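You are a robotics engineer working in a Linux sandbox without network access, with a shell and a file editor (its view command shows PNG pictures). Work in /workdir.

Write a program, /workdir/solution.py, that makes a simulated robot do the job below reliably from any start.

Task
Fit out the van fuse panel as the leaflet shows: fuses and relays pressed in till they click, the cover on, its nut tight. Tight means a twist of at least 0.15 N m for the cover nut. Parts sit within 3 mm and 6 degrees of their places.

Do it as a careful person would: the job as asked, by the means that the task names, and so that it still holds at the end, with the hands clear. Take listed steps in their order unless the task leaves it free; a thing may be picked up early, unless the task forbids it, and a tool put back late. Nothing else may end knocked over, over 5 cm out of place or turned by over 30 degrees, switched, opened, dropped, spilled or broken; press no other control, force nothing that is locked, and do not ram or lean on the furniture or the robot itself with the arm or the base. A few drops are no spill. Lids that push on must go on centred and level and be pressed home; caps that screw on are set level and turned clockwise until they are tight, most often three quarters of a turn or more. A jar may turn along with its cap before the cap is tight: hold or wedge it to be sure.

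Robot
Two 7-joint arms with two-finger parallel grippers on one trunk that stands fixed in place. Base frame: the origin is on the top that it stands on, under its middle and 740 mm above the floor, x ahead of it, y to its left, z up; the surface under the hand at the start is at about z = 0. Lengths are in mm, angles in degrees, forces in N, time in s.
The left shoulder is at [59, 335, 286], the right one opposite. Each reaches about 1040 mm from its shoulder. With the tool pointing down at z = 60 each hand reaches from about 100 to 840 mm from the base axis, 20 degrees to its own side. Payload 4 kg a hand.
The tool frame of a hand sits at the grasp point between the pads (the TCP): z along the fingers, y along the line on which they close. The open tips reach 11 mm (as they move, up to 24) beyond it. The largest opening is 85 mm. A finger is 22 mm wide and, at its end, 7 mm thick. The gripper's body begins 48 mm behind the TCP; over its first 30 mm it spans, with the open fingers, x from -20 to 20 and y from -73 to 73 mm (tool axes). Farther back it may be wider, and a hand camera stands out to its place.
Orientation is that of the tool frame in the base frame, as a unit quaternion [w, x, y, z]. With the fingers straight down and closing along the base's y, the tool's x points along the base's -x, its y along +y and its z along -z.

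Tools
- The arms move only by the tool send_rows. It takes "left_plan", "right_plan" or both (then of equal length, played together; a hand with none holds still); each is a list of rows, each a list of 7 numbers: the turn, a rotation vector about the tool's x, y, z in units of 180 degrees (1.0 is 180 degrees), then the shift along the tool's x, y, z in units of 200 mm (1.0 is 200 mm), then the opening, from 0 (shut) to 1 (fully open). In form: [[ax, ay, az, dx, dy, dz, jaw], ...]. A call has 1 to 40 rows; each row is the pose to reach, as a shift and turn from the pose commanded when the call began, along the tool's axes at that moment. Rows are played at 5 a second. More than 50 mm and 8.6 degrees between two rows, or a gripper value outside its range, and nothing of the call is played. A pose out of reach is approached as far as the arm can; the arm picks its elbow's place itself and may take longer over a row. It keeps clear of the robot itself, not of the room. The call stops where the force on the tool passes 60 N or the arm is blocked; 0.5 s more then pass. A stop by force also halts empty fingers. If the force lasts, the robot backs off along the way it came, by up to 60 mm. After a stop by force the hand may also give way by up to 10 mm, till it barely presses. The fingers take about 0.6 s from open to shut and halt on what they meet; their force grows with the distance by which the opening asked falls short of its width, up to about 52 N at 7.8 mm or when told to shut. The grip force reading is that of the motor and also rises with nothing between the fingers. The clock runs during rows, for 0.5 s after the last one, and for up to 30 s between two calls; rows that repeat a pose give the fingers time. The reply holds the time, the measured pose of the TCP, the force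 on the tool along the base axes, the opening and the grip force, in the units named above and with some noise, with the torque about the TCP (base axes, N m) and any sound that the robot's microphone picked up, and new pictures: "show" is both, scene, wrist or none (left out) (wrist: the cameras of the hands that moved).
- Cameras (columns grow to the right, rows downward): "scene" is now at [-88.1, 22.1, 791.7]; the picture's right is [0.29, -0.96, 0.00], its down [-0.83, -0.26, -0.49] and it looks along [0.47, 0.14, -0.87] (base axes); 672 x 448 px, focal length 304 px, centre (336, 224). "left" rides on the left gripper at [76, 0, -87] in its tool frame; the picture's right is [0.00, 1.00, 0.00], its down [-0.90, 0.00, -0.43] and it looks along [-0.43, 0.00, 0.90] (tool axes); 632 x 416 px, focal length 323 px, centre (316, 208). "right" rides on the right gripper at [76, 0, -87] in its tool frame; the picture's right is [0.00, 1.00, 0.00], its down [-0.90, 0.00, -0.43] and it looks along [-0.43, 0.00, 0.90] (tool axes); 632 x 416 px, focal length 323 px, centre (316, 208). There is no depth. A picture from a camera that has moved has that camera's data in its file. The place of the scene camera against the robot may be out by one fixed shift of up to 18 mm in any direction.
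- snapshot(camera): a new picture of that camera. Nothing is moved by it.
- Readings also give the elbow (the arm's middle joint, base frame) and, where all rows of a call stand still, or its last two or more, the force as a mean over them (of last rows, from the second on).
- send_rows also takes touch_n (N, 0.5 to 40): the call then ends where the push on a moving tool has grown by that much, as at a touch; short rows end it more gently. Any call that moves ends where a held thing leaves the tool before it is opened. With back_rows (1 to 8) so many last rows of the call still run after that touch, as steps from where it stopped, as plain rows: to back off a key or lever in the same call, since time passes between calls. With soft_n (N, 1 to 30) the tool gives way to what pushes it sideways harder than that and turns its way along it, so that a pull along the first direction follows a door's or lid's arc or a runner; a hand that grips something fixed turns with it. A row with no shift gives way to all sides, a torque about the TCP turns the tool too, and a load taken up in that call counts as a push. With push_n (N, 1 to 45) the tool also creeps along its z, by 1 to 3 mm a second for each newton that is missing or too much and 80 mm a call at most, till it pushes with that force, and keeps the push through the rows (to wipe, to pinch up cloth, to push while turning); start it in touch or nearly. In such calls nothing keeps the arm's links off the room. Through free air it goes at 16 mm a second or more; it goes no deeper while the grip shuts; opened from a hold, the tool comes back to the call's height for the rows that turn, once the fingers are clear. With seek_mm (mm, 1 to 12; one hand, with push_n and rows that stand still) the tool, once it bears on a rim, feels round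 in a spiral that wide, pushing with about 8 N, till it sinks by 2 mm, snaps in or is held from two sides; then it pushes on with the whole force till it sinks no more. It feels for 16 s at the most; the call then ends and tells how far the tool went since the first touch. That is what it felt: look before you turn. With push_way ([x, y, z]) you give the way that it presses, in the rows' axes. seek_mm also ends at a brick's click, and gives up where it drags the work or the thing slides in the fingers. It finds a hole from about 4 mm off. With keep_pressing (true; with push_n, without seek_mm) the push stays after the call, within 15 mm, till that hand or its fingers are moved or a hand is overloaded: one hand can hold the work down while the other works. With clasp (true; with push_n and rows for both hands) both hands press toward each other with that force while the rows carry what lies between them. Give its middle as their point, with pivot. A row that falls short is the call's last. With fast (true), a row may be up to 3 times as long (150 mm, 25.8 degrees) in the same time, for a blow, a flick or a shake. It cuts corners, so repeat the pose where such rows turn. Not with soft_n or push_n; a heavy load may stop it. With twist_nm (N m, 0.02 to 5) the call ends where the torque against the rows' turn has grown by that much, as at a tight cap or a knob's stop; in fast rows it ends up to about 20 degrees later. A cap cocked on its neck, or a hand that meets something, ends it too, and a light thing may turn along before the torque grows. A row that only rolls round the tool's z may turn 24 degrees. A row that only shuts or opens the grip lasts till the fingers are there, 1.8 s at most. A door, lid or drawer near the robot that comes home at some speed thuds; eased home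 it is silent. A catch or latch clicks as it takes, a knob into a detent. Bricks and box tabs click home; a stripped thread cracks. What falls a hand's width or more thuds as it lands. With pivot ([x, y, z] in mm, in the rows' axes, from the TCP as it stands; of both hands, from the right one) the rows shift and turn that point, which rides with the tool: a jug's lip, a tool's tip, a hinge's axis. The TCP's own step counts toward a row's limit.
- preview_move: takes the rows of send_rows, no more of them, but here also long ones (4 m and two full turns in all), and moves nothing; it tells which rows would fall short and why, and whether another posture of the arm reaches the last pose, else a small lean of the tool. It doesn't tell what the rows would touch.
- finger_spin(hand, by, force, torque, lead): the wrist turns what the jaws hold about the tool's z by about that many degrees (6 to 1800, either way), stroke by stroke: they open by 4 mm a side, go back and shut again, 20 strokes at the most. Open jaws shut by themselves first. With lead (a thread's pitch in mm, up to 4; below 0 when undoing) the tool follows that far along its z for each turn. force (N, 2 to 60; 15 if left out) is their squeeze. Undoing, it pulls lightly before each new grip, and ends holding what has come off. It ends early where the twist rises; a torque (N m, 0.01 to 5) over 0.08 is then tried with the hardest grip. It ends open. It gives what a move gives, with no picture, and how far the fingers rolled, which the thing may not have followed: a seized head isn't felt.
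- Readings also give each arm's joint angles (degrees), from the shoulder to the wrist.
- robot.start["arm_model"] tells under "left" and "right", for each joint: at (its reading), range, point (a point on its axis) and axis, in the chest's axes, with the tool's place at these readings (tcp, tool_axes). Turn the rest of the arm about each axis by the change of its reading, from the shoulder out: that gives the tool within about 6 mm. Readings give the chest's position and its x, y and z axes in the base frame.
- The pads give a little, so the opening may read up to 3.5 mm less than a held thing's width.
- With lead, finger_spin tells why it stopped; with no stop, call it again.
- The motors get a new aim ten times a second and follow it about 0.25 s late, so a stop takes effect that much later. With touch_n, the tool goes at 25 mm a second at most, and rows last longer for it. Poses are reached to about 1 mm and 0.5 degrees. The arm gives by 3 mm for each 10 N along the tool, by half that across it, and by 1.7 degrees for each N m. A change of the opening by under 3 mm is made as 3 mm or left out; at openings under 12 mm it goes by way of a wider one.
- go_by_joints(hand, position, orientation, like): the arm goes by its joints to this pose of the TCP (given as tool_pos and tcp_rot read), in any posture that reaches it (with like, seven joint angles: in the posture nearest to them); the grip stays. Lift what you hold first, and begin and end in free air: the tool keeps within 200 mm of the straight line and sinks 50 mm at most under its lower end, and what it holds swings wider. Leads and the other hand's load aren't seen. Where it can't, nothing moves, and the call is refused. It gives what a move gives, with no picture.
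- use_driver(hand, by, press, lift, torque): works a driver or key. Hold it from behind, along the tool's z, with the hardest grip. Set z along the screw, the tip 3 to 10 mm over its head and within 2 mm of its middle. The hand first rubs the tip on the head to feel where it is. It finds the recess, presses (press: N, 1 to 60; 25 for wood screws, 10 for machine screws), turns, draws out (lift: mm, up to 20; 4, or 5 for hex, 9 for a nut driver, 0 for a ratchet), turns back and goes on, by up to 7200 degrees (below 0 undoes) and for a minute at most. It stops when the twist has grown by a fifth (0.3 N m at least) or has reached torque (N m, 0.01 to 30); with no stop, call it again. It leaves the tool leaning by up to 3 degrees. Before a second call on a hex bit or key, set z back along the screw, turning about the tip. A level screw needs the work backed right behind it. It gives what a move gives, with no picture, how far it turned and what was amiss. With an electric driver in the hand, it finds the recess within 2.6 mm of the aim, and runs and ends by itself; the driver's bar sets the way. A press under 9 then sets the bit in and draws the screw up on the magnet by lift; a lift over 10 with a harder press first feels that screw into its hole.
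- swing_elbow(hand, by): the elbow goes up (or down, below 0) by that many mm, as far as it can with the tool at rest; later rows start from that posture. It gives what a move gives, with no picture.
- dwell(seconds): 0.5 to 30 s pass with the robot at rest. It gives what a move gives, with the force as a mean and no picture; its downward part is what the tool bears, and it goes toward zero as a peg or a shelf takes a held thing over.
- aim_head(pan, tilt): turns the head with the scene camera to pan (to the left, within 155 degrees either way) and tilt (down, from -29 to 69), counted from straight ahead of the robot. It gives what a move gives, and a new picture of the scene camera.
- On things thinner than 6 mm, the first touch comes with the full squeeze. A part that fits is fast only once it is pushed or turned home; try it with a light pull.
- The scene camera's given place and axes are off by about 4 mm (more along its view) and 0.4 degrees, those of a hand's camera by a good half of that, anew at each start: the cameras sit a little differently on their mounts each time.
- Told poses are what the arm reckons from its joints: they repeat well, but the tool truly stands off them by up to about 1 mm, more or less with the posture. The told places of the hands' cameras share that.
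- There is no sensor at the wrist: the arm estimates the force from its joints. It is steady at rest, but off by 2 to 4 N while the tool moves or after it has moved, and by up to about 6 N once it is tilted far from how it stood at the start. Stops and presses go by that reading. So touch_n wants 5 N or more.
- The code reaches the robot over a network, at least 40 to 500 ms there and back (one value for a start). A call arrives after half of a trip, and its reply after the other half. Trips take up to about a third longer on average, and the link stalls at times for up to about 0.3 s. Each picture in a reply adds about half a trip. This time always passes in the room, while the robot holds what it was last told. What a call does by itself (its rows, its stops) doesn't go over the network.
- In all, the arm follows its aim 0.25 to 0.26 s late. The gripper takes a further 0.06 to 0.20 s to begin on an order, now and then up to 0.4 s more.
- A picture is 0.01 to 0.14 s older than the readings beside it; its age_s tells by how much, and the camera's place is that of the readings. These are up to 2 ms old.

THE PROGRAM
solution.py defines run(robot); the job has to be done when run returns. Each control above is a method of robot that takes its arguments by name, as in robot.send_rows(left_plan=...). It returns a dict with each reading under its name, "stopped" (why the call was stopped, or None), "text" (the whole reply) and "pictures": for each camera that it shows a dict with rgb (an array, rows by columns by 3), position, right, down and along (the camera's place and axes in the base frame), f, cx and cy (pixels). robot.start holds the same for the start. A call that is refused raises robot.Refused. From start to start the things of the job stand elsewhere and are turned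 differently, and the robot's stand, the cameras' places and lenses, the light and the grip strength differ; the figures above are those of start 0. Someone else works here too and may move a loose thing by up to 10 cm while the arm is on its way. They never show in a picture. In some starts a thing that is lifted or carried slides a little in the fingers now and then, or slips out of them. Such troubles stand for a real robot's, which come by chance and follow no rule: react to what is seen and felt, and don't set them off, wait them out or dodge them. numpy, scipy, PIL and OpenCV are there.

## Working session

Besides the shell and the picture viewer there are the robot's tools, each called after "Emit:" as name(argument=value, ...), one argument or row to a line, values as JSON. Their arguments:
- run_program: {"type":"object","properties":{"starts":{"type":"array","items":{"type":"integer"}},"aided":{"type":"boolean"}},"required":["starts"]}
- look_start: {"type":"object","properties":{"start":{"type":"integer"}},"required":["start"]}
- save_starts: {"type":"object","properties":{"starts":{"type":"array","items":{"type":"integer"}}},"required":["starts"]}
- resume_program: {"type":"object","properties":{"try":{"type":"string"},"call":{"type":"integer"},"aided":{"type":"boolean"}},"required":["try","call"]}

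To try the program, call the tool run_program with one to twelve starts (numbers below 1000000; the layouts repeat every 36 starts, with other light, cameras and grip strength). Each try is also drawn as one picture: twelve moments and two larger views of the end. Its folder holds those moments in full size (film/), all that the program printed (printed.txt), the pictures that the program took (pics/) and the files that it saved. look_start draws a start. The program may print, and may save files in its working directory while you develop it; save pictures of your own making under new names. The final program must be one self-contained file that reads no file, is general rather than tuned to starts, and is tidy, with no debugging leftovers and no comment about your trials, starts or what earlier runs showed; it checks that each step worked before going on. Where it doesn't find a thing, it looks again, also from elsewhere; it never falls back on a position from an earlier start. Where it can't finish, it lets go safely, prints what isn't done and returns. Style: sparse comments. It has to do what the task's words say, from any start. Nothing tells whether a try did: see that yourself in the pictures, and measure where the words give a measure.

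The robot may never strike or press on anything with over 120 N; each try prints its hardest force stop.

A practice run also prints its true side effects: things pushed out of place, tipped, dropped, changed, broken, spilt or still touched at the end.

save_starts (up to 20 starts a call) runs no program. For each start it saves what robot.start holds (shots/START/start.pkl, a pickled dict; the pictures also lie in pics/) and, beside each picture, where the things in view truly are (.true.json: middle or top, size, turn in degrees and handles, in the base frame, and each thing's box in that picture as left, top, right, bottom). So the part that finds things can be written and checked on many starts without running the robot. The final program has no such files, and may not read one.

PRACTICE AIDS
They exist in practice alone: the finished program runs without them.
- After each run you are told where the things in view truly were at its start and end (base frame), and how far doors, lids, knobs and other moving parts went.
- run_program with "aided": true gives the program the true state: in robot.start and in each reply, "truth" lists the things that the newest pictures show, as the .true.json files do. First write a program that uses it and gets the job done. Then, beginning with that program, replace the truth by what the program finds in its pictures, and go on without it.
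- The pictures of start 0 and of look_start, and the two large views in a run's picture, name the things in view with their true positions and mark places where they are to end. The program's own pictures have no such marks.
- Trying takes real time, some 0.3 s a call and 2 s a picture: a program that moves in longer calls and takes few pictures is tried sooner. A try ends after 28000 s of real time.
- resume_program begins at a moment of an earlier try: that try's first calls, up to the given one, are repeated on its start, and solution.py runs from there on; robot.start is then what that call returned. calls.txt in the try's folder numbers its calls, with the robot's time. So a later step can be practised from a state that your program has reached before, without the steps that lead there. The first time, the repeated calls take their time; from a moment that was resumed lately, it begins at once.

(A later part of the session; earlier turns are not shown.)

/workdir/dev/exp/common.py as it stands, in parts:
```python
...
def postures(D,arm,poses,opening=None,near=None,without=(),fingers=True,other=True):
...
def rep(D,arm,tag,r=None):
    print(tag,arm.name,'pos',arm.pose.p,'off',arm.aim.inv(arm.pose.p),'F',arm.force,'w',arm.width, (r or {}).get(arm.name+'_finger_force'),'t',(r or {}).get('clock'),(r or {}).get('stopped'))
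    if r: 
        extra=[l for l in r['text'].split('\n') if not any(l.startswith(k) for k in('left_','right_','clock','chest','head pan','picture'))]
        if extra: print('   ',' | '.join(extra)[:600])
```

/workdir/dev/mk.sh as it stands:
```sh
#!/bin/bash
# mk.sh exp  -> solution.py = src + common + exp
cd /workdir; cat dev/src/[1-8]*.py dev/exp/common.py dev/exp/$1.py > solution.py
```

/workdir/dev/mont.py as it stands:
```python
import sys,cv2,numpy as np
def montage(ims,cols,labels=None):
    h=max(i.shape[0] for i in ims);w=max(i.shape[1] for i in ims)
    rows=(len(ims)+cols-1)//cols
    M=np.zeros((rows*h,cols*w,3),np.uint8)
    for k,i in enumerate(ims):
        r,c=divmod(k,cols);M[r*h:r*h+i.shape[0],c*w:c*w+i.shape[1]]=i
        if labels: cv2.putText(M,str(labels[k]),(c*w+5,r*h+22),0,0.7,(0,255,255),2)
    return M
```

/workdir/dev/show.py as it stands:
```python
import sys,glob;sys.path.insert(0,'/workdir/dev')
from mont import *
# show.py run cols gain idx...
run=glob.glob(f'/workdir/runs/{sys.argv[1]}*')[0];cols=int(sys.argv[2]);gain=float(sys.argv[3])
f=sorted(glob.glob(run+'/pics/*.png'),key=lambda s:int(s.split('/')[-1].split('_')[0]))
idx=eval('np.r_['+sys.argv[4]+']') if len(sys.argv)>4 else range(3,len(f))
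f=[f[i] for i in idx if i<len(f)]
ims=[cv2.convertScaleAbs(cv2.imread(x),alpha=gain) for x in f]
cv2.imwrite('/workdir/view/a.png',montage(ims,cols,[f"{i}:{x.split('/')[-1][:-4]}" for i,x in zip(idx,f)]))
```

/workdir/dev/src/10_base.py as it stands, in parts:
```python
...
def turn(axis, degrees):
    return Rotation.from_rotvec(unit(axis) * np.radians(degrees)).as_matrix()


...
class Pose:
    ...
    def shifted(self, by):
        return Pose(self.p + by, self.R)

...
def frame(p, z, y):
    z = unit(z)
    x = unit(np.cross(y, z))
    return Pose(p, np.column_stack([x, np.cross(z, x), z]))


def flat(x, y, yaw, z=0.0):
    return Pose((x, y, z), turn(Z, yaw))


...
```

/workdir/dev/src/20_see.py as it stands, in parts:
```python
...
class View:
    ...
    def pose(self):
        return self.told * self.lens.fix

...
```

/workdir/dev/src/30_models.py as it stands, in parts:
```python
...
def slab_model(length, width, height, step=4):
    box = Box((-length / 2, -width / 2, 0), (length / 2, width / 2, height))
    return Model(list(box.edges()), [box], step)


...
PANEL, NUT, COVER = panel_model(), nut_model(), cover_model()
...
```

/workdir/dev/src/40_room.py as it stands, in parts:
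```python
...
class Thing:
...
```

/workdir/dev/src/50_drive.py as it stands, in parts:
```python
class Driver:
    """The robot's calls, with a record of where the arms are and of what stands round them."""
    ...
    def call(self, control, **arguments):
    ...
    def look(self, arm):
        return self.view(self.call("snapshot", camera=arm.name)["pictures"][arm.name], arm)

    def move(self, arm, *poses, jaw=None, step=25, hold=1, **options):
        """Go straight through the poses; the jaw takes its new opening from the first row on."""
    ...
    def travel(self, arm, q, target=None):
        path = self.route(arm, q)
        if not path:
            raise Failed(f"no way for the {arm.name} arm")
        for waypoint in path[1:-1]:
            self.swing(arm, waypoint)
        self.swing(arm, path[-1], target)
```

View /workdir/view/a.png

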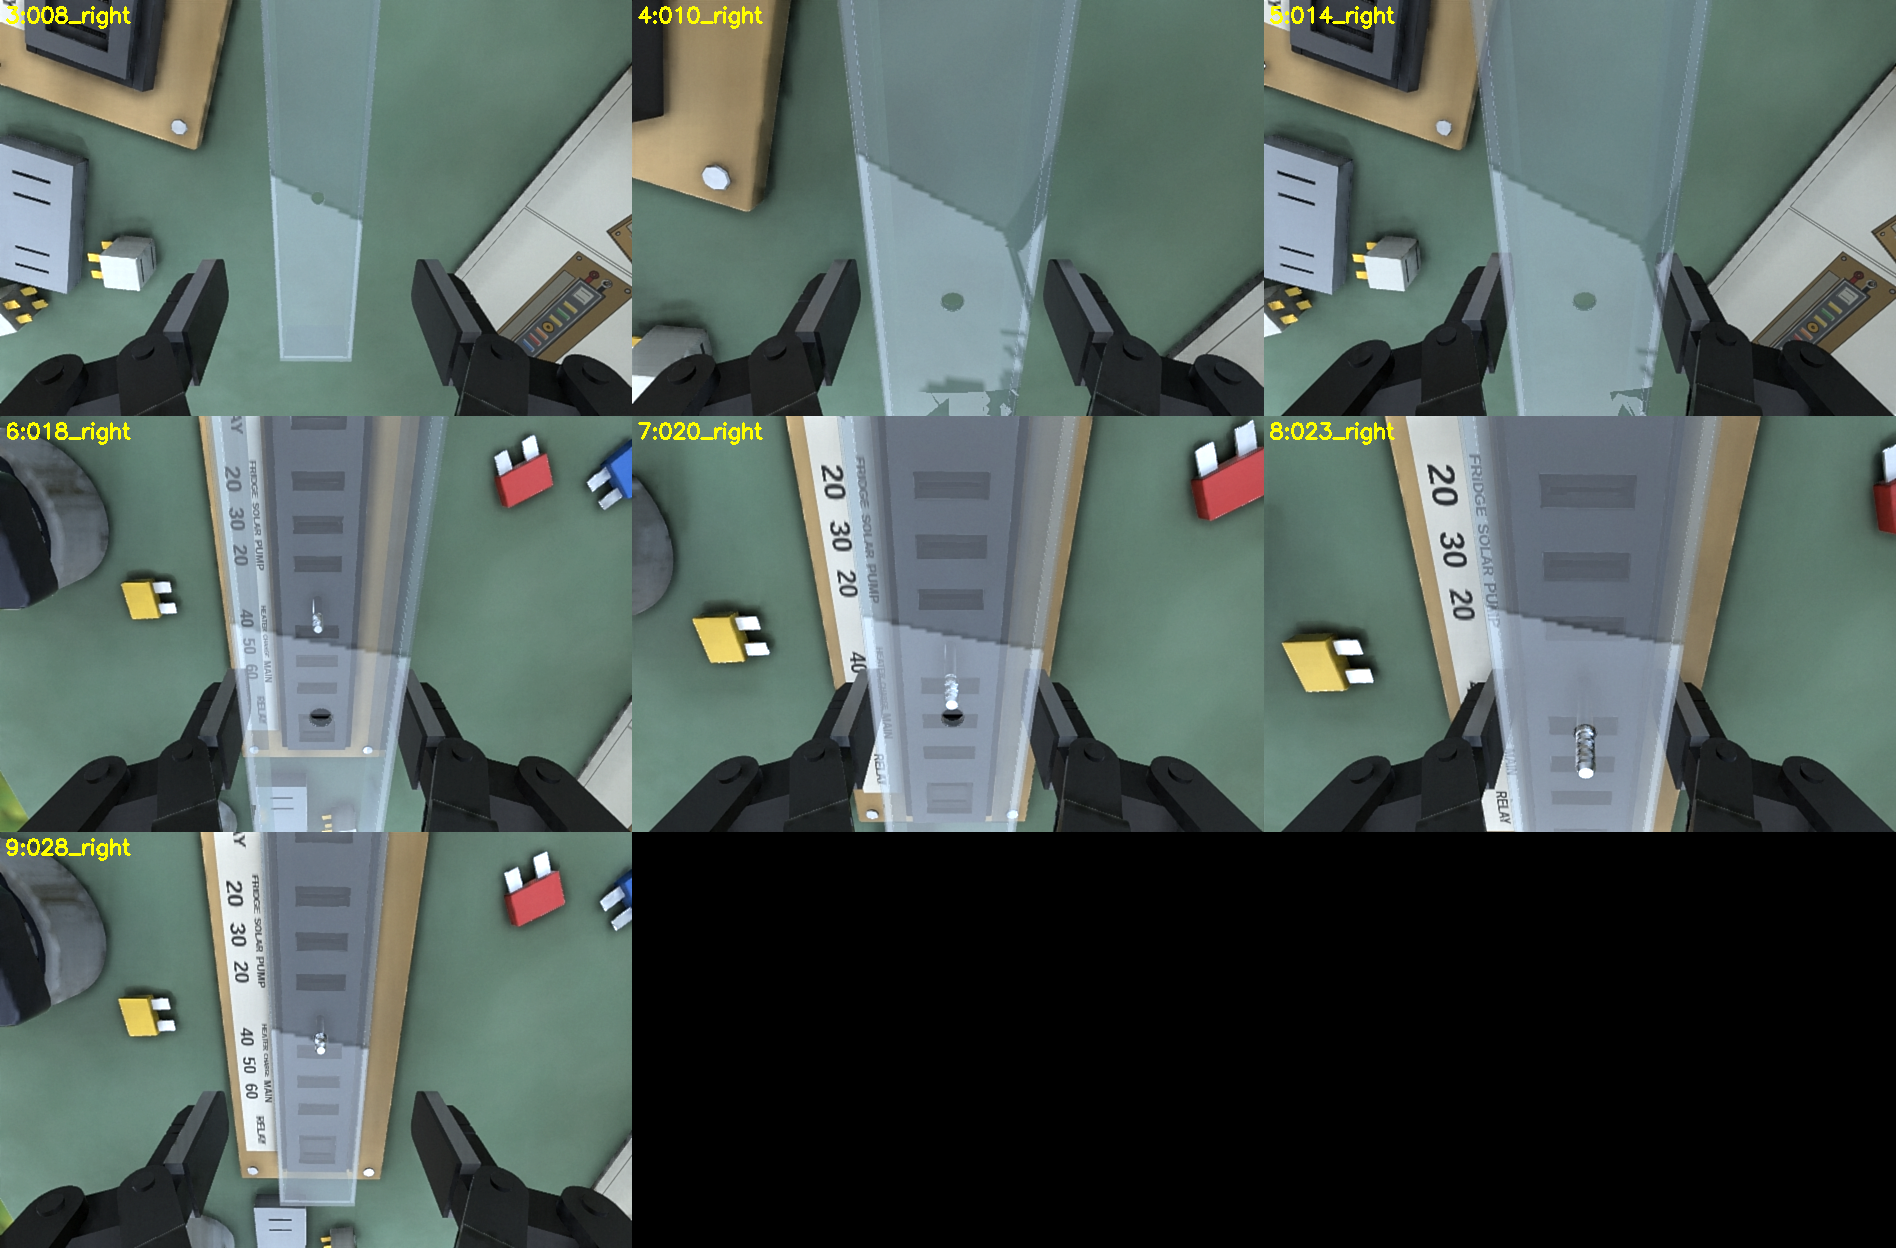

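```bash
cd /workdir; cat >> dev/exp/common.py <<'EOF'
def tr(D,arm,n):
    r=D.call('snapshot',camera=arm.name)
    for t in r.get('truth',[]):
        if n in t['name'] and 'holder' not in t['name']: print('   ',t['name'],t['centre'],t['yaw'],t['tilt'],arm.pose.p)
def best(D,arm,options,opening=None):
    res=[(postures(D,arm,ps,opening),ps) for ps in options]
    res=[(q[1],k,q[0],ps) for k,(q,ps) in enumerate(res) if q]
    return min(res)[1:]
EOF
cat > dev/exp/e5.py <<'EOF'
def run(robot):
    D=Driver(robot); R,L=D.arms
    panel=Thing("panel",PANEL,flat(195,-50,-90)); D.things=[panel,Thing("leaflet",slab_model(420,193,265),flat(581,-92,-97))]
    q=postures(D,R,[frame((300,520,260),-Z,Y)]); D.travel(R,q[0])
    nut=Thing("nut",NUT,flat(227,182,0))
    grips=[frame((0,0,26),-Z,turn(Z,a)@Y) for a in range(0,360,45)]
    k,q,(hover,G)=best(D,L,[[(nut.pose*g).shifted(Z*70),nut.pose*g] for g in grips],40); g=grips[k]
    D.travel(L,q,hover); D.move(L,jaw=40,hold=3); D.look(L)
    r=D.move(L,G,step=15); r=D.move(L,jaw=0,hold=0); rep(D,L,'shut',r)
    r=D.move(L,hover,step=15); tr(D,L,'nut'); L.held=(nut,g.inv)
    k,q,(hover,S)=best(D,L,[[(panel.pose*flat(0,0,y,62)*g).shifted(Z*70),panel.pose*flat(0,0,y,62)*g] for y in range(0,360,30)],30)
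    D.travel(L,q,hover); tr(D,L,'nut')
    r=D.move(L,S.shifted(Z*21),step=10,hold=2); rep(D,L,'above',r); tr(D,L,'nut'); print(S.p,S.R)
    r=D.move(L,hold=4,push_n=8,seek_mm=4); rep(D,L,'seek',r); print(L.pose.p-S.p); tr(D,L,'nut')
    for i in range(4):
        r=D.call('finger_spin',hand='right',by=720,force=20,torque=0.3,lead=1); rep(D,L,'spin',r); print(L.pose.p-S.p); tr(D,L,'nut')
EOF
dev/mk.sh e5
```

```text
(no output)
```

Emit:
resume_program(
  try="013_start3",
  call=23,
  aided=true,
)

```text
start 3: the program ran to its end; ended at 106 s after 23 calls; force stops 0; side effects: none; picture: runs/014_start3/film.png
truly, at the start (base frame, mm): fuse cover middle [336.0, -214.0, 18.0], turned 110.0 degrees; green fuse middle [293.0, 184.0, 5.0], turned -173.0 degrees; yellow fuse middle [69.0, -61.0, 5.0], turned 3.0 degrees; orange fuse middle [407.0, 178.0, 5.0], turned 135.0 degrees; red fuse middle [326.0, 27.0, 5.0], turned 119.0 degrees; blue fuse middle [392.0, 24.0, 5.0], turned -134.0 degrees; plug-in relay middle [221.0, -321.0, 14.0], turned -167.0 degrees; cover nut middle [227.0, 182.0, 7.0], turned -46.0 degrees; leaflet middle [581.0, -92.0, 133.0], turned -97.0 degrees; brown fuse middle [160.0, 300.0, 20.0], turned -90.0 degrees; relay holder middle [160.0, -310.0, 8.0], turned -90.0 degrees; fuse holder middle [160.0, 300.0, 8.0], turned -90.0 degrees
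truly, at the end (base frame, mm): fuse cover middle [195.0, -51.0, 44.0], turned 90.0 degrees; green fuse middle [293.0, 184.0, 5.0], turned -173.0 degrees; yellow fuse middle [69.0, -61.0, 5.0], turned 3.0 degrees; orange fuse middle [407.0, 178.0, 5.0], turned 135.0 degrees; red fuse middle [326.0, 27.0, 5.0], turned 119.0 degrees; blue fuse middle [392.0, 24.0, 5.0], turned -134.0 degrees; plug-in relay middle [144.0, -396.0, 14.0], turned 36.0 degrees; plug-in relay middle [221.0, -321.0, 14.0], turned -167.0 degrees; cover nut middle [284.0, 231.0, 7.0], turned -47.0 degrees; relay holder middle [160.0, -310.0, 8.0], turned -90.0 degrees; brown fuse middle [160.0, 300.0, 20.0], turned -90.0 degrees; fuse holder middle [160.0, 300.0, 8.0], turned -90.0 degrees; leaflet middle [581.0, -92.0, 133.0], turned -97.0 degrees
shut right pos [226.4 181.5  26.1] off [ 0.6 -0.5 -0.1] F [0.7 0.7 0.7] w 0.0 44.8 t 71.8 None
    right joints allow a turn about the tool's z of: [160.0, -110.0]
    cover nut [284.0, 231.0, 7.0] -47.0 0 [227.4 181.2  96.6]
    cover nut [284.0, 231.0, 7.0] -47.0 0 [194.7 -50.6 158.1]
above right pos [194.6 -50.2 108.8] off [ 0.4 -0.2  0.2] F [0.4 0.4 1.2] w 0.0 44.5 t 78.8 None
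    right joints allow a turn about the tool's z of: [310.0, -140.0]
    cover nut [284.0, 231.0, 7.0] -47.0 0 [194.6 -50.2 108.8]
[195. -50.  88.] [[-1.  0.  0.]
 [ 0.  1.  0.]
 [ 0.  0. -1.]]
seek right pos [192.3 -52.7 101.7] off [ 2.7 -2.7  7.3] F [5.6 1.6 6.8] w 0.0 44.5 t 96.7 None
    right joints allow a turn about the tool's z of: [300.0, -140.0] | the right tool went since the first touch: [-2.3, -2.7, 0.0]
[-2.7 -2.7 13.7]
    cover nut [284.0, 231.0, 7.0] -47.0 0 [192.3 -52.7 101.7]
spin right pos [191.9 -53.9 101.8] off [ 3.1 -3.9  7.2] F [1.6 1.8 1. ] w 0.0 44.6 t 99.1 the jaws are shut, and hold nothing
    fingers rolled: 0.0 | strokes: 0 | stopped: the jaws are shut, and hold nothing
[-3.1 -3.9 13.8]
    cover nut [284.0, 231.0, 7.0] -47.0 0 [191.9 -53.9 101.8]
spin right pos [191.9 -53.9 101.8] off [ 3.1 -3.9  7.2] F [1.8 1.8 0.9] w 0.0 44.2 t 101.5 the jaws are shut, and hold nothing
    fingers rolled: 0.0 | strokes: 0 | stopped: the jaws are shut, and hold nothing
[-3.1 -3.9 13.8]
    cover nut [284.0, 231.0, 7.0] -47.0 0 [191.9 -53.9 101.8]
spin right pos [191.9 -53.9 101.8] off [ 3.1 -3.9  7.2] F [1.6 1.8 0.9] w 0.0 44.1 t 103.8 the jaws are shut, and hold nothing
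    fingers rolled: 0.0 | strokes: 0 | stopped: the jaws are shut, and hold nothing
[-3.1 -3.9 13.8]
    cover nut [284.0, 231.0, 7.0] -47.0 0 [191.9 -53.9 101.8]
spin right pos [191.9 -53.9 101.8] off [ 3.1 -3.9  7.2] F [1.8 1.8 0.9] w 0.0 45.0 t 106.2 the jaws are shut, and hold nothing
    fingers rolled: 0.0 | strokes: 0 | stopped: the jaws are shut, and hold nothing
[-3.1 -3.9 13.8]
    cover nut [284.0, 231.0, 7.0] -47.0 0 [191.9 -53.9 101.8]
```

```bash
cd /workdir; cat runs/014_start3/printed.txt | cut -c1-600; cat runs/014_start3/calls.txt | tail -22; python3 dev/show.py 014 3 1.4 0:18
```

```text
shut right pos [226.4 181.5  26.1] off [ 0.6 -0.5 -0.1] F [0.7 0.7 0.7] w 0.0 44.8 t 71.8 None
    right joints allow a turn about the tool's z of: [160.0, -110.0]
    cover nut [284.0, 231.0, 7.0] -47.0 0 [227.4 181.2  96.6]
    cover nut [284.0, 231.0, 7.0] -47.0 0 [194.7 -50.6 158.1]
above right pos [194.6 -50.2 108.8] off [ 0.4 -0.2  0.2] F [0.4 0.4 1.2] w 0.0 44.5 t 78.8 None
    right joints allow a turn about the tool's z of: [310.0, -140.0]
    cover nut [284.0, 231.0, 7.0] -47.0 0 [194.6 -50.2 108.8]
[195. -50.  88.] [[-1.  0.  0.]
 [ 0.  1.  0.]
 [ 0.  0. -1.]]
seek right pos [192.3 -52.7 101.7] off [ 2.7 -2.7  7.3] F [5.6 1.6 6.8] w 0.0 44.5 t 96.7 None
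    right joints allow a turn about the tool's z of: [300.0, -140.0] | the right tool went since the first touch: [-2.3, -2.7, 0.0]
[-2.7 -2.7 13.7]
    cover nut [284.0, 231.0, 7.0] -47.0 0 [192.3 -52.7 101.7]
spin right pos [191.9 -53.9 101.8] off [ 3.1 -3.9  7.2] F [1.6 1.8 1. ] w 0.0 44.6 t 99.1 the jaws are shut, and hold nothing
    fingers rolled: 0.0 | strokes: 0 | stopped: the jaws are shut, and hold nothing
[-3.1 -3.9 13.8]
    cover nut [284.0, 231.0, 7.0] -47.0 0 [191.9 -53.9 101.8]
spin right pos [191.9 -53.9 101.8] off [ 3.1 -3.9  7.2] F [1.8 1.8 0.9] w 0.0 44.2 t 101.5 the jaws are shut, and hold nothing
    fingers rolled: 0.0 | strokes: 0 | stopped: the jaws are shut, and hold nothing
[-3.1 -3.9 13.8]
    cover nut [284.0, 231.0, 7.0] -47.0 0 [191.9 -53.9 101.8]
spin right pos [191.9 -53.9 101.8] off [ 3.1 -3.9  7.2] F [1.6 1.8 0.9] w 0.0 44.1 t 103.8 the jaws are shut, and hold nothing
    fingers rolled: 0.0 | strokes: 0 | stopped: the jaws are shut, and hold nothing
[-3.1 -3.9 13.8]
    cover nut [284.0, 231.0, 7.0] -47.0 0 [191.9 -53.9 101.8]
spin right pos [191.9 -53.9 101.8] off [ 3.1 -3.9  7.2] F [1.8 1.8 0.9] w 0.0 45.0 t 106.2 the jaws are shut, and hold nothing
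    fingers rolled: 0.0 | strokes: 0 | stopped: the jaws are shut, and hold nothing
[-3.1 -3.9 13.8]
    cover nut [284.0, 231.0, 7.0] -47.0 0 [191.9 -53.9 101.8]
25 64.0 s go_by_joints
26 66.9 s go_by_joints
27 68.5 s send_rows
28 68.7 s snapshot
29 70.6 s send_rows
30 71.8 s send_rows
31 73.7 s send_rows
32 73.8 s snapshot
33 76.5 s go_by_joints
34 76.7 s snapshot
35 78.8 s send_rows
36 79.0 s snapshot
37 96.7 s send_rows
38 96.9 s snapshot
39 99.1 s finger_spin
40 99.2 s snapshot
41 101.5 s finger_spin
42 101.6 s snapshot
43 103.8 s finger_spin
44 104.0 s snapshot
45 106.2 s finger_spin
46 106.3 s snapshot
```

View /workdir/view/a.png

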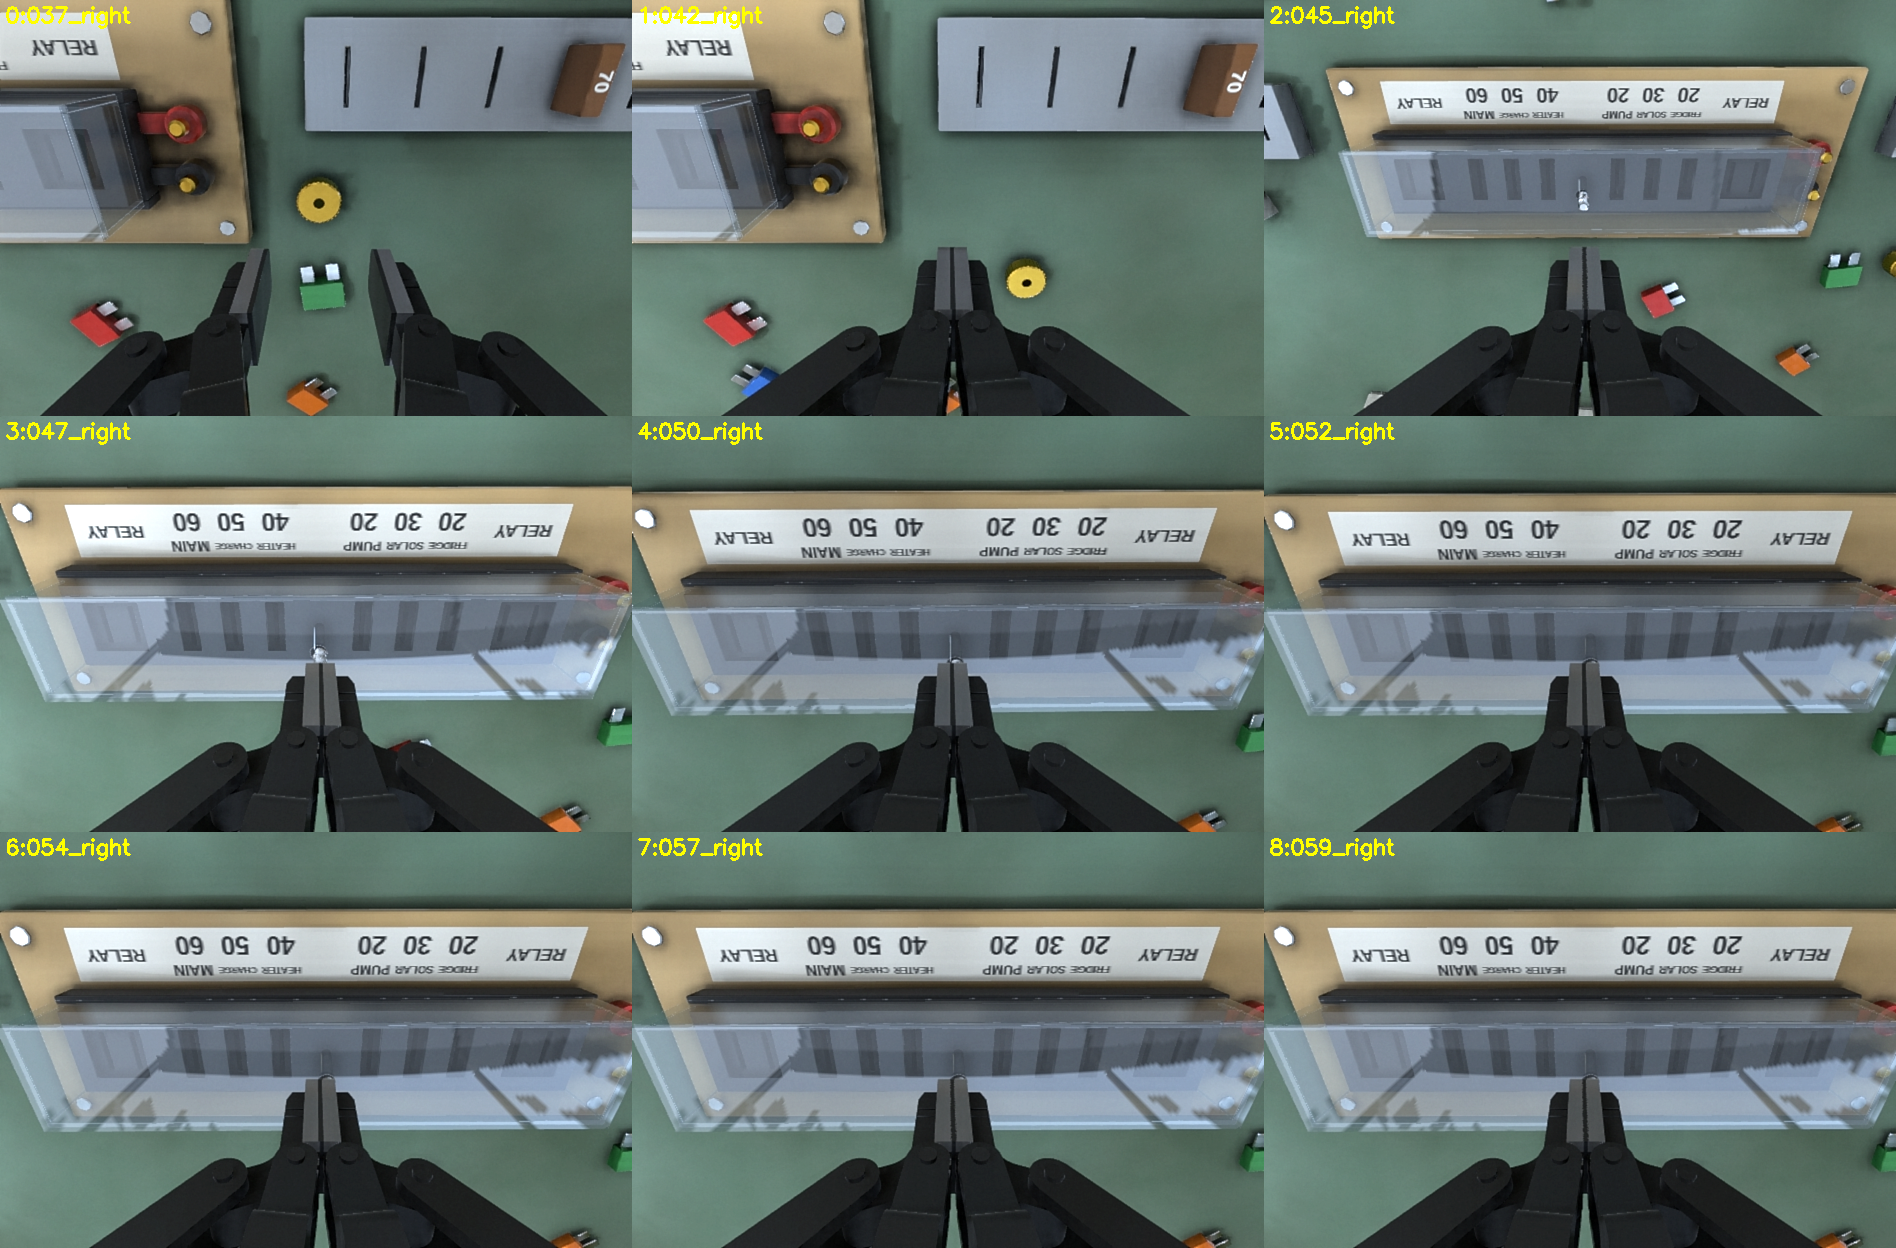

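```bash
cd /workdir; cat > dev/exp/e5.py <<'EOF'
def run(robot):
    D=Driver(robot); R,L=D.arms
    panel=Thing("panel",PANEL,flat(195,-50,-90)); D.things=[panel,Thing("leaflet",slab_model(420,193,265),flat(581,-92,-97))]
    nut=Thing("nut",NUT,flat(284,231,0))
    grips=[frame((0,0,26),-Z,turn(Z,a)@Y) for a in (0,)]
    k,q,(hover,G)=best(D,L,[[(nut.pose*g).shifted(Z*70),nut.pose*g] for g in grips],40); g=grips[k]
    D.move(L,hover,jaw=40,hold=3); D.look(L)
    r=D.move(L,G,step=15);D.look(L); r=D.move(L,jaw=0,hold=0); rep(D,L,'shut',r)
    r=D.move(L,hover,step=15); tr(D,L,'nut'); L.held=(nut,g.inv)
    k,q,(hover,S)=best(D,L,[[(panel.pose*flat(0,0,y,62)*g).shifted(Z*70),panel.pose*flat(0,0,y,62)*g] for y in range(0,360,30)],30)
    D.travel(L,q,hover); tr(D,L,'nut')
    r=D.move(L,S.shifted(Z*21),step=10,hold=2); rep(D,L,'above',r); tr(D,L,'nut'); print(S.p,S.R)
    r=D.move(L,hold=4,push_n=8,seek_mm=4); rep(D,L,'seek',r); print(L.pose.p-S.p); tr(D,L,'nut')
    for i in range(4):
        r=D.call('finger_spin',hand='right',by=720,force=20,torque=0.3,lead=1); rep(D,L,'spin',r); print(L.pose.p-S.p); tr(D,L,'nut')
EOF
dev/mk.sh e5
```

```text
(no output)
```

Emit:
resume_program(
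  try="014_start3",
  call=32,
  aided=true,
)

```text
start 3: the program ran to its end; ended at 285 s after 21 calls; force stops 0; side effects: none; picture: runs/015_start3/film.png
truly, at the start (base frame, mm): fuse cover middle [336.0, -214.0, 18.0], turned 110.0 degrees; green fuse middle [293.0, 184.0, 5.0], turned -173.0 degrees; yellow fuse middle [69.0, -61.0, 5.0], turned 3.0 degrees; orange fuse middle [407.0, 178.0, 5.0], turned 135.0 degrees; red fuse middle [326.0, 27.0, 5.0], turned 119.0 degrees; blue fuse middle [392.0, 24.0, 5.0], turned -134.0 degrees; plug-in relay middle [221.0, -321.0, 14.0], turned -167.0 degrees; cover nut middle [227.0, 182.0, 7.0], turned -46.0 degrees; leaflet middle [581.0, -92.0, 133.0], turned -97.0 degrees; brown fuse middle [160.0, 300.0, 20.0], turned -90.0 degrees; relay holder middle [160.0, -310.0, 8.0], turned -90.0 degrees; fuse holder middle [160.0, 300.0, 8.0], turned -90.0 degrees
truly, at the end (base frame, mm): fuse cover middle [194.0, -50.0, 44.0], turned 90.0 degrees; green fuse middle [293.0, 184.0, 5.0], turned -173.0 degrees; yellow fuse middle [69.0, -61.0, 5.0], turned 3.0 degrees; orange fuse middle [407.0, 178.0, 5.0], turned 135.0 degrees; red fuse middle [326.0, 27.0, 5.0], turned 119.0 degrees; blue fuse middle [392.0, 24.0, 5.0], turned -134.0 degrees; plug-in relay middle [144.0, -396.0, 14.0], turned 36.0 degrees; plug-in relay middle [221.0, -321.0, 14.0], turned -167.0 degrees; cover nut middle [195.0, -50.0, 69.0], turned -55.0 degrees; relay holder middle [160.0, -310.0, 8.0], turned -90.0 degrees; brown fuse middle [160.0, 300.0, 20.0], turned -90.0 degrees; fuse holder middle [160.0, 300.0, 8.0], turned -90.0 degrees; leaflet middle [581.0, -92.0, 133.0], turned -97.0 degrees
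shut right pos [283.5 231.6  26.4] off [ 0.5  0.6 -0.4] F [ 0.4 -0.5  1.2] w 24.5 55.7 t 79.3 None
    right joints allow a turn about the tool's z of: [320.0, -90.0]
    cover nut [284.0, 232.0, 77.0] -46.0 0 [283.6 231.9  96.3]
    cover nut [195.0, -50.0, 139.0] -46.0 0 [195.2 -50.4 158.1]
above right pos [195.  -49.7 109.1] off [ 0.   0.3 -0.1] F [1.1 1.  1.4] w 24.0 55.9 t 87.0 None
    right joints allow a turn about the tool's z of: [310.0, -140.0]
    cover nut [195.0, -50.0, 90.0] -46.0 0 [195.  -49.7 109.1]
[195. -50.  88.] [[-1.  0.  0.]
 [ 0.  1.  0.]
 [ 0.  0. -1.]]
seek right pos [195.5 -50.   93.7] off [-0.5  0.  15.3] F [4.2 2.3 8.1] w 24.0 55.1 t 105.3 None
    right joints allow a turn about the tool's z of: [290.0, -140.0] | the right tool went since the first touch: [0.2, 0.0, -0.8]
[0.5 0.  5.7]
    cover nut [195.0, -50.0, 75.0] -46.0 0 [195.5 -50.   93.7]
spin right pos [194.7 -50.1  91.6] off [ 0.3 -0.1 17.4] F [ 0.8  0.5 -0.4] w 36.0 0.0 t 155.3 None
    fingers rolled: 720.0 | strokes: 5
[-0.3 -0.1  3.6]
    cover nut [195.0, -50.0, 73.0] -46.0 0 [194.7 -50.1  91.6]
spin right pos [194.6 -50.2  89.4] off [ 0.4 -0.2 19.6] F [0.4 1.9 0. ] w 36.0 0.1 t 214.1 None
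    fingers rolled: 720.0 | strokes: 6
[-0.4 -0.2  1.4]
    cover nut [195.0, -50.0, 71.0] -46.0 0 [194.6 -50.2  89.4]
spin right pos [195.1 -50.   86.4] off [-0.1  0.  22.6] F [-0.1  2.4 -0.8] w 36.0 0.0 t 273.1 None
    fingers rolled: 720.0 | strokes: 6
[ 0.1  0.  -1.6]
    cover nut [195.0, -50.0, 69.0] -45.0 0 [195.1 -50.   86.4]
spin right pos [195.1 -50.   86.1] off [-0.1  0.  22.9] F [1.1 1.3 0.9] w 36.0 0.1 t 284.6 the twist at the wrist rose to the torque asked for
    fingers rolled: 2.0 | strokes: 2 | stopped: the twist at the wrist rose to the torque asked for
[ 0.1  0.  -1.9]
    cover nut [195.0, -50.0, 69.0] -55.0 0 [195.1 -50.   86.1]
```

```bash
cd /workdir; cat runs/015_start3/printed.txt | cut -c1-600; cat runs/015_start3/calls.txt | tail -22; python3 dev/show.py 015 3 1.4 0:18
```

```text
shut right pos [283.5 231.6  26.4] off [ 0.5  0.6 -0.4] F [ 0.4 -0.5  1.2] w 24.5 55.7 t 79.3 None
    right joints allow a turn about the tool's z of: [320.0, -90.0]
    cover nut [284.0, 232.0, 77.0] -46.0 0 [283.6 231.9  96.3]
    cover nut [195.0, -50.0, 139.0] -46.0 0 [195.2 -50.4 158.1]
above right pos [195.  -49.7 109.1] off [ 0.   0.3 -0.1] F [1.1 1.  1.4] w 24.0 55.9 t 87.0 None
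    right joints allow a turn about the tool's z of: [310.0, -140.0]
    cover nut [195.0, -50.0, 90.0] -46.0 0 [195.  -49.7 109.1]
[195. -50.  88.] [[-1.  0.  0.]
 [ 0.  1.  0.]
 [ 0.  0. -1.]]
seek right pos [195.5 -50.   93.7] off [-0.5  0.  15.3] F [4.2 2.3 8.1] w 24.0 55.1 t 105.3 None
    right joints allow a turn about the tool's z of: [290.0, -140.0] | the right tool went since the first touch: [0.2, 0.0, -0.8]
[0.5 0.  5.7]
    cover nut [195.0, -50.0, 75.0] -46.0 0 [195.5 -50.   93.7]
spin right pos [194.7 -50.1  91.6] off [ 0.3 -0.1 17.4] F [ 0.8  0.5 -0.4] w 36.0 0.0 t 155.3 None
    fingers rolled: 720.0 | strokes: 5
[-0.3 -0.1  3.6]
    cover nut [195.0, -50.0, 73.0] -46.0 0 [194.7 -50.1  91.6]
spin right pos [194.6 -50.2  89.4] off [ 0.4 -0.2 19.6] F [0.4 1.9 0. ] w 36.0 0.1 t 214.1 None
    fingers rolled: 720.0 | strokes: 6
[-0.4 -0.2  1.4]
    cover nut [195.0, -50.0, 71.0] -46.0 0 [194.6 -50.2  89.4]
spin right pos [195.1 -50.   86.4] off [-0.1  0.  22.6] F [-0.1  2.4 -0.8] w 36.0 0.0 t 273.1 None
    fingers rolled: 720.0 | strokes: 6
[ 0.1  0.  -1.6]
    cover nut [195.0, -50.0, 69.0] -45.0 0 [195.1 -50.   86.4]
spin right pos [195.1 -50.   86.1] off [-0.1  0.  22.9] F [1.1 1.3 0.9] w 36.0 0.1 t 284.6 the twist at the wrist rose to the torque asked for
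    fingers rolled: 2.0 | strokes: 2 | stopped: the twist at the wrist rose to the torque asked for
[ 0.1  0.  -1.9]
    cover nut [195.0, -50.0, 69.0] -55.0 0 [195.1 -50.   86.1]
32 73.8 s snapshot
33 76.0 s send_rows
34 76.1 s snapshot
35 78.0 s send_rows
36 78.2 s snapshot
37 79.3 s send_rows
38 81.1 s send_rows
39 81.3 s snapshot
40 84.7 s go_by_joints
41 84.9 s snapshot
42 87.0 s send_rows
43 87.2 s snapshot
44 105.3 s send_rows
45 105.4 s snapshot
46 155.3 s finger_spin
47 155.4 s snapshot
48 214.1 s finger_spin
49 214.2 s snapshot
50 273.1 s finger_spin
51 273.2 s snapshot
52 284.6 s finger_spin
53 284.7 s snapshot
```

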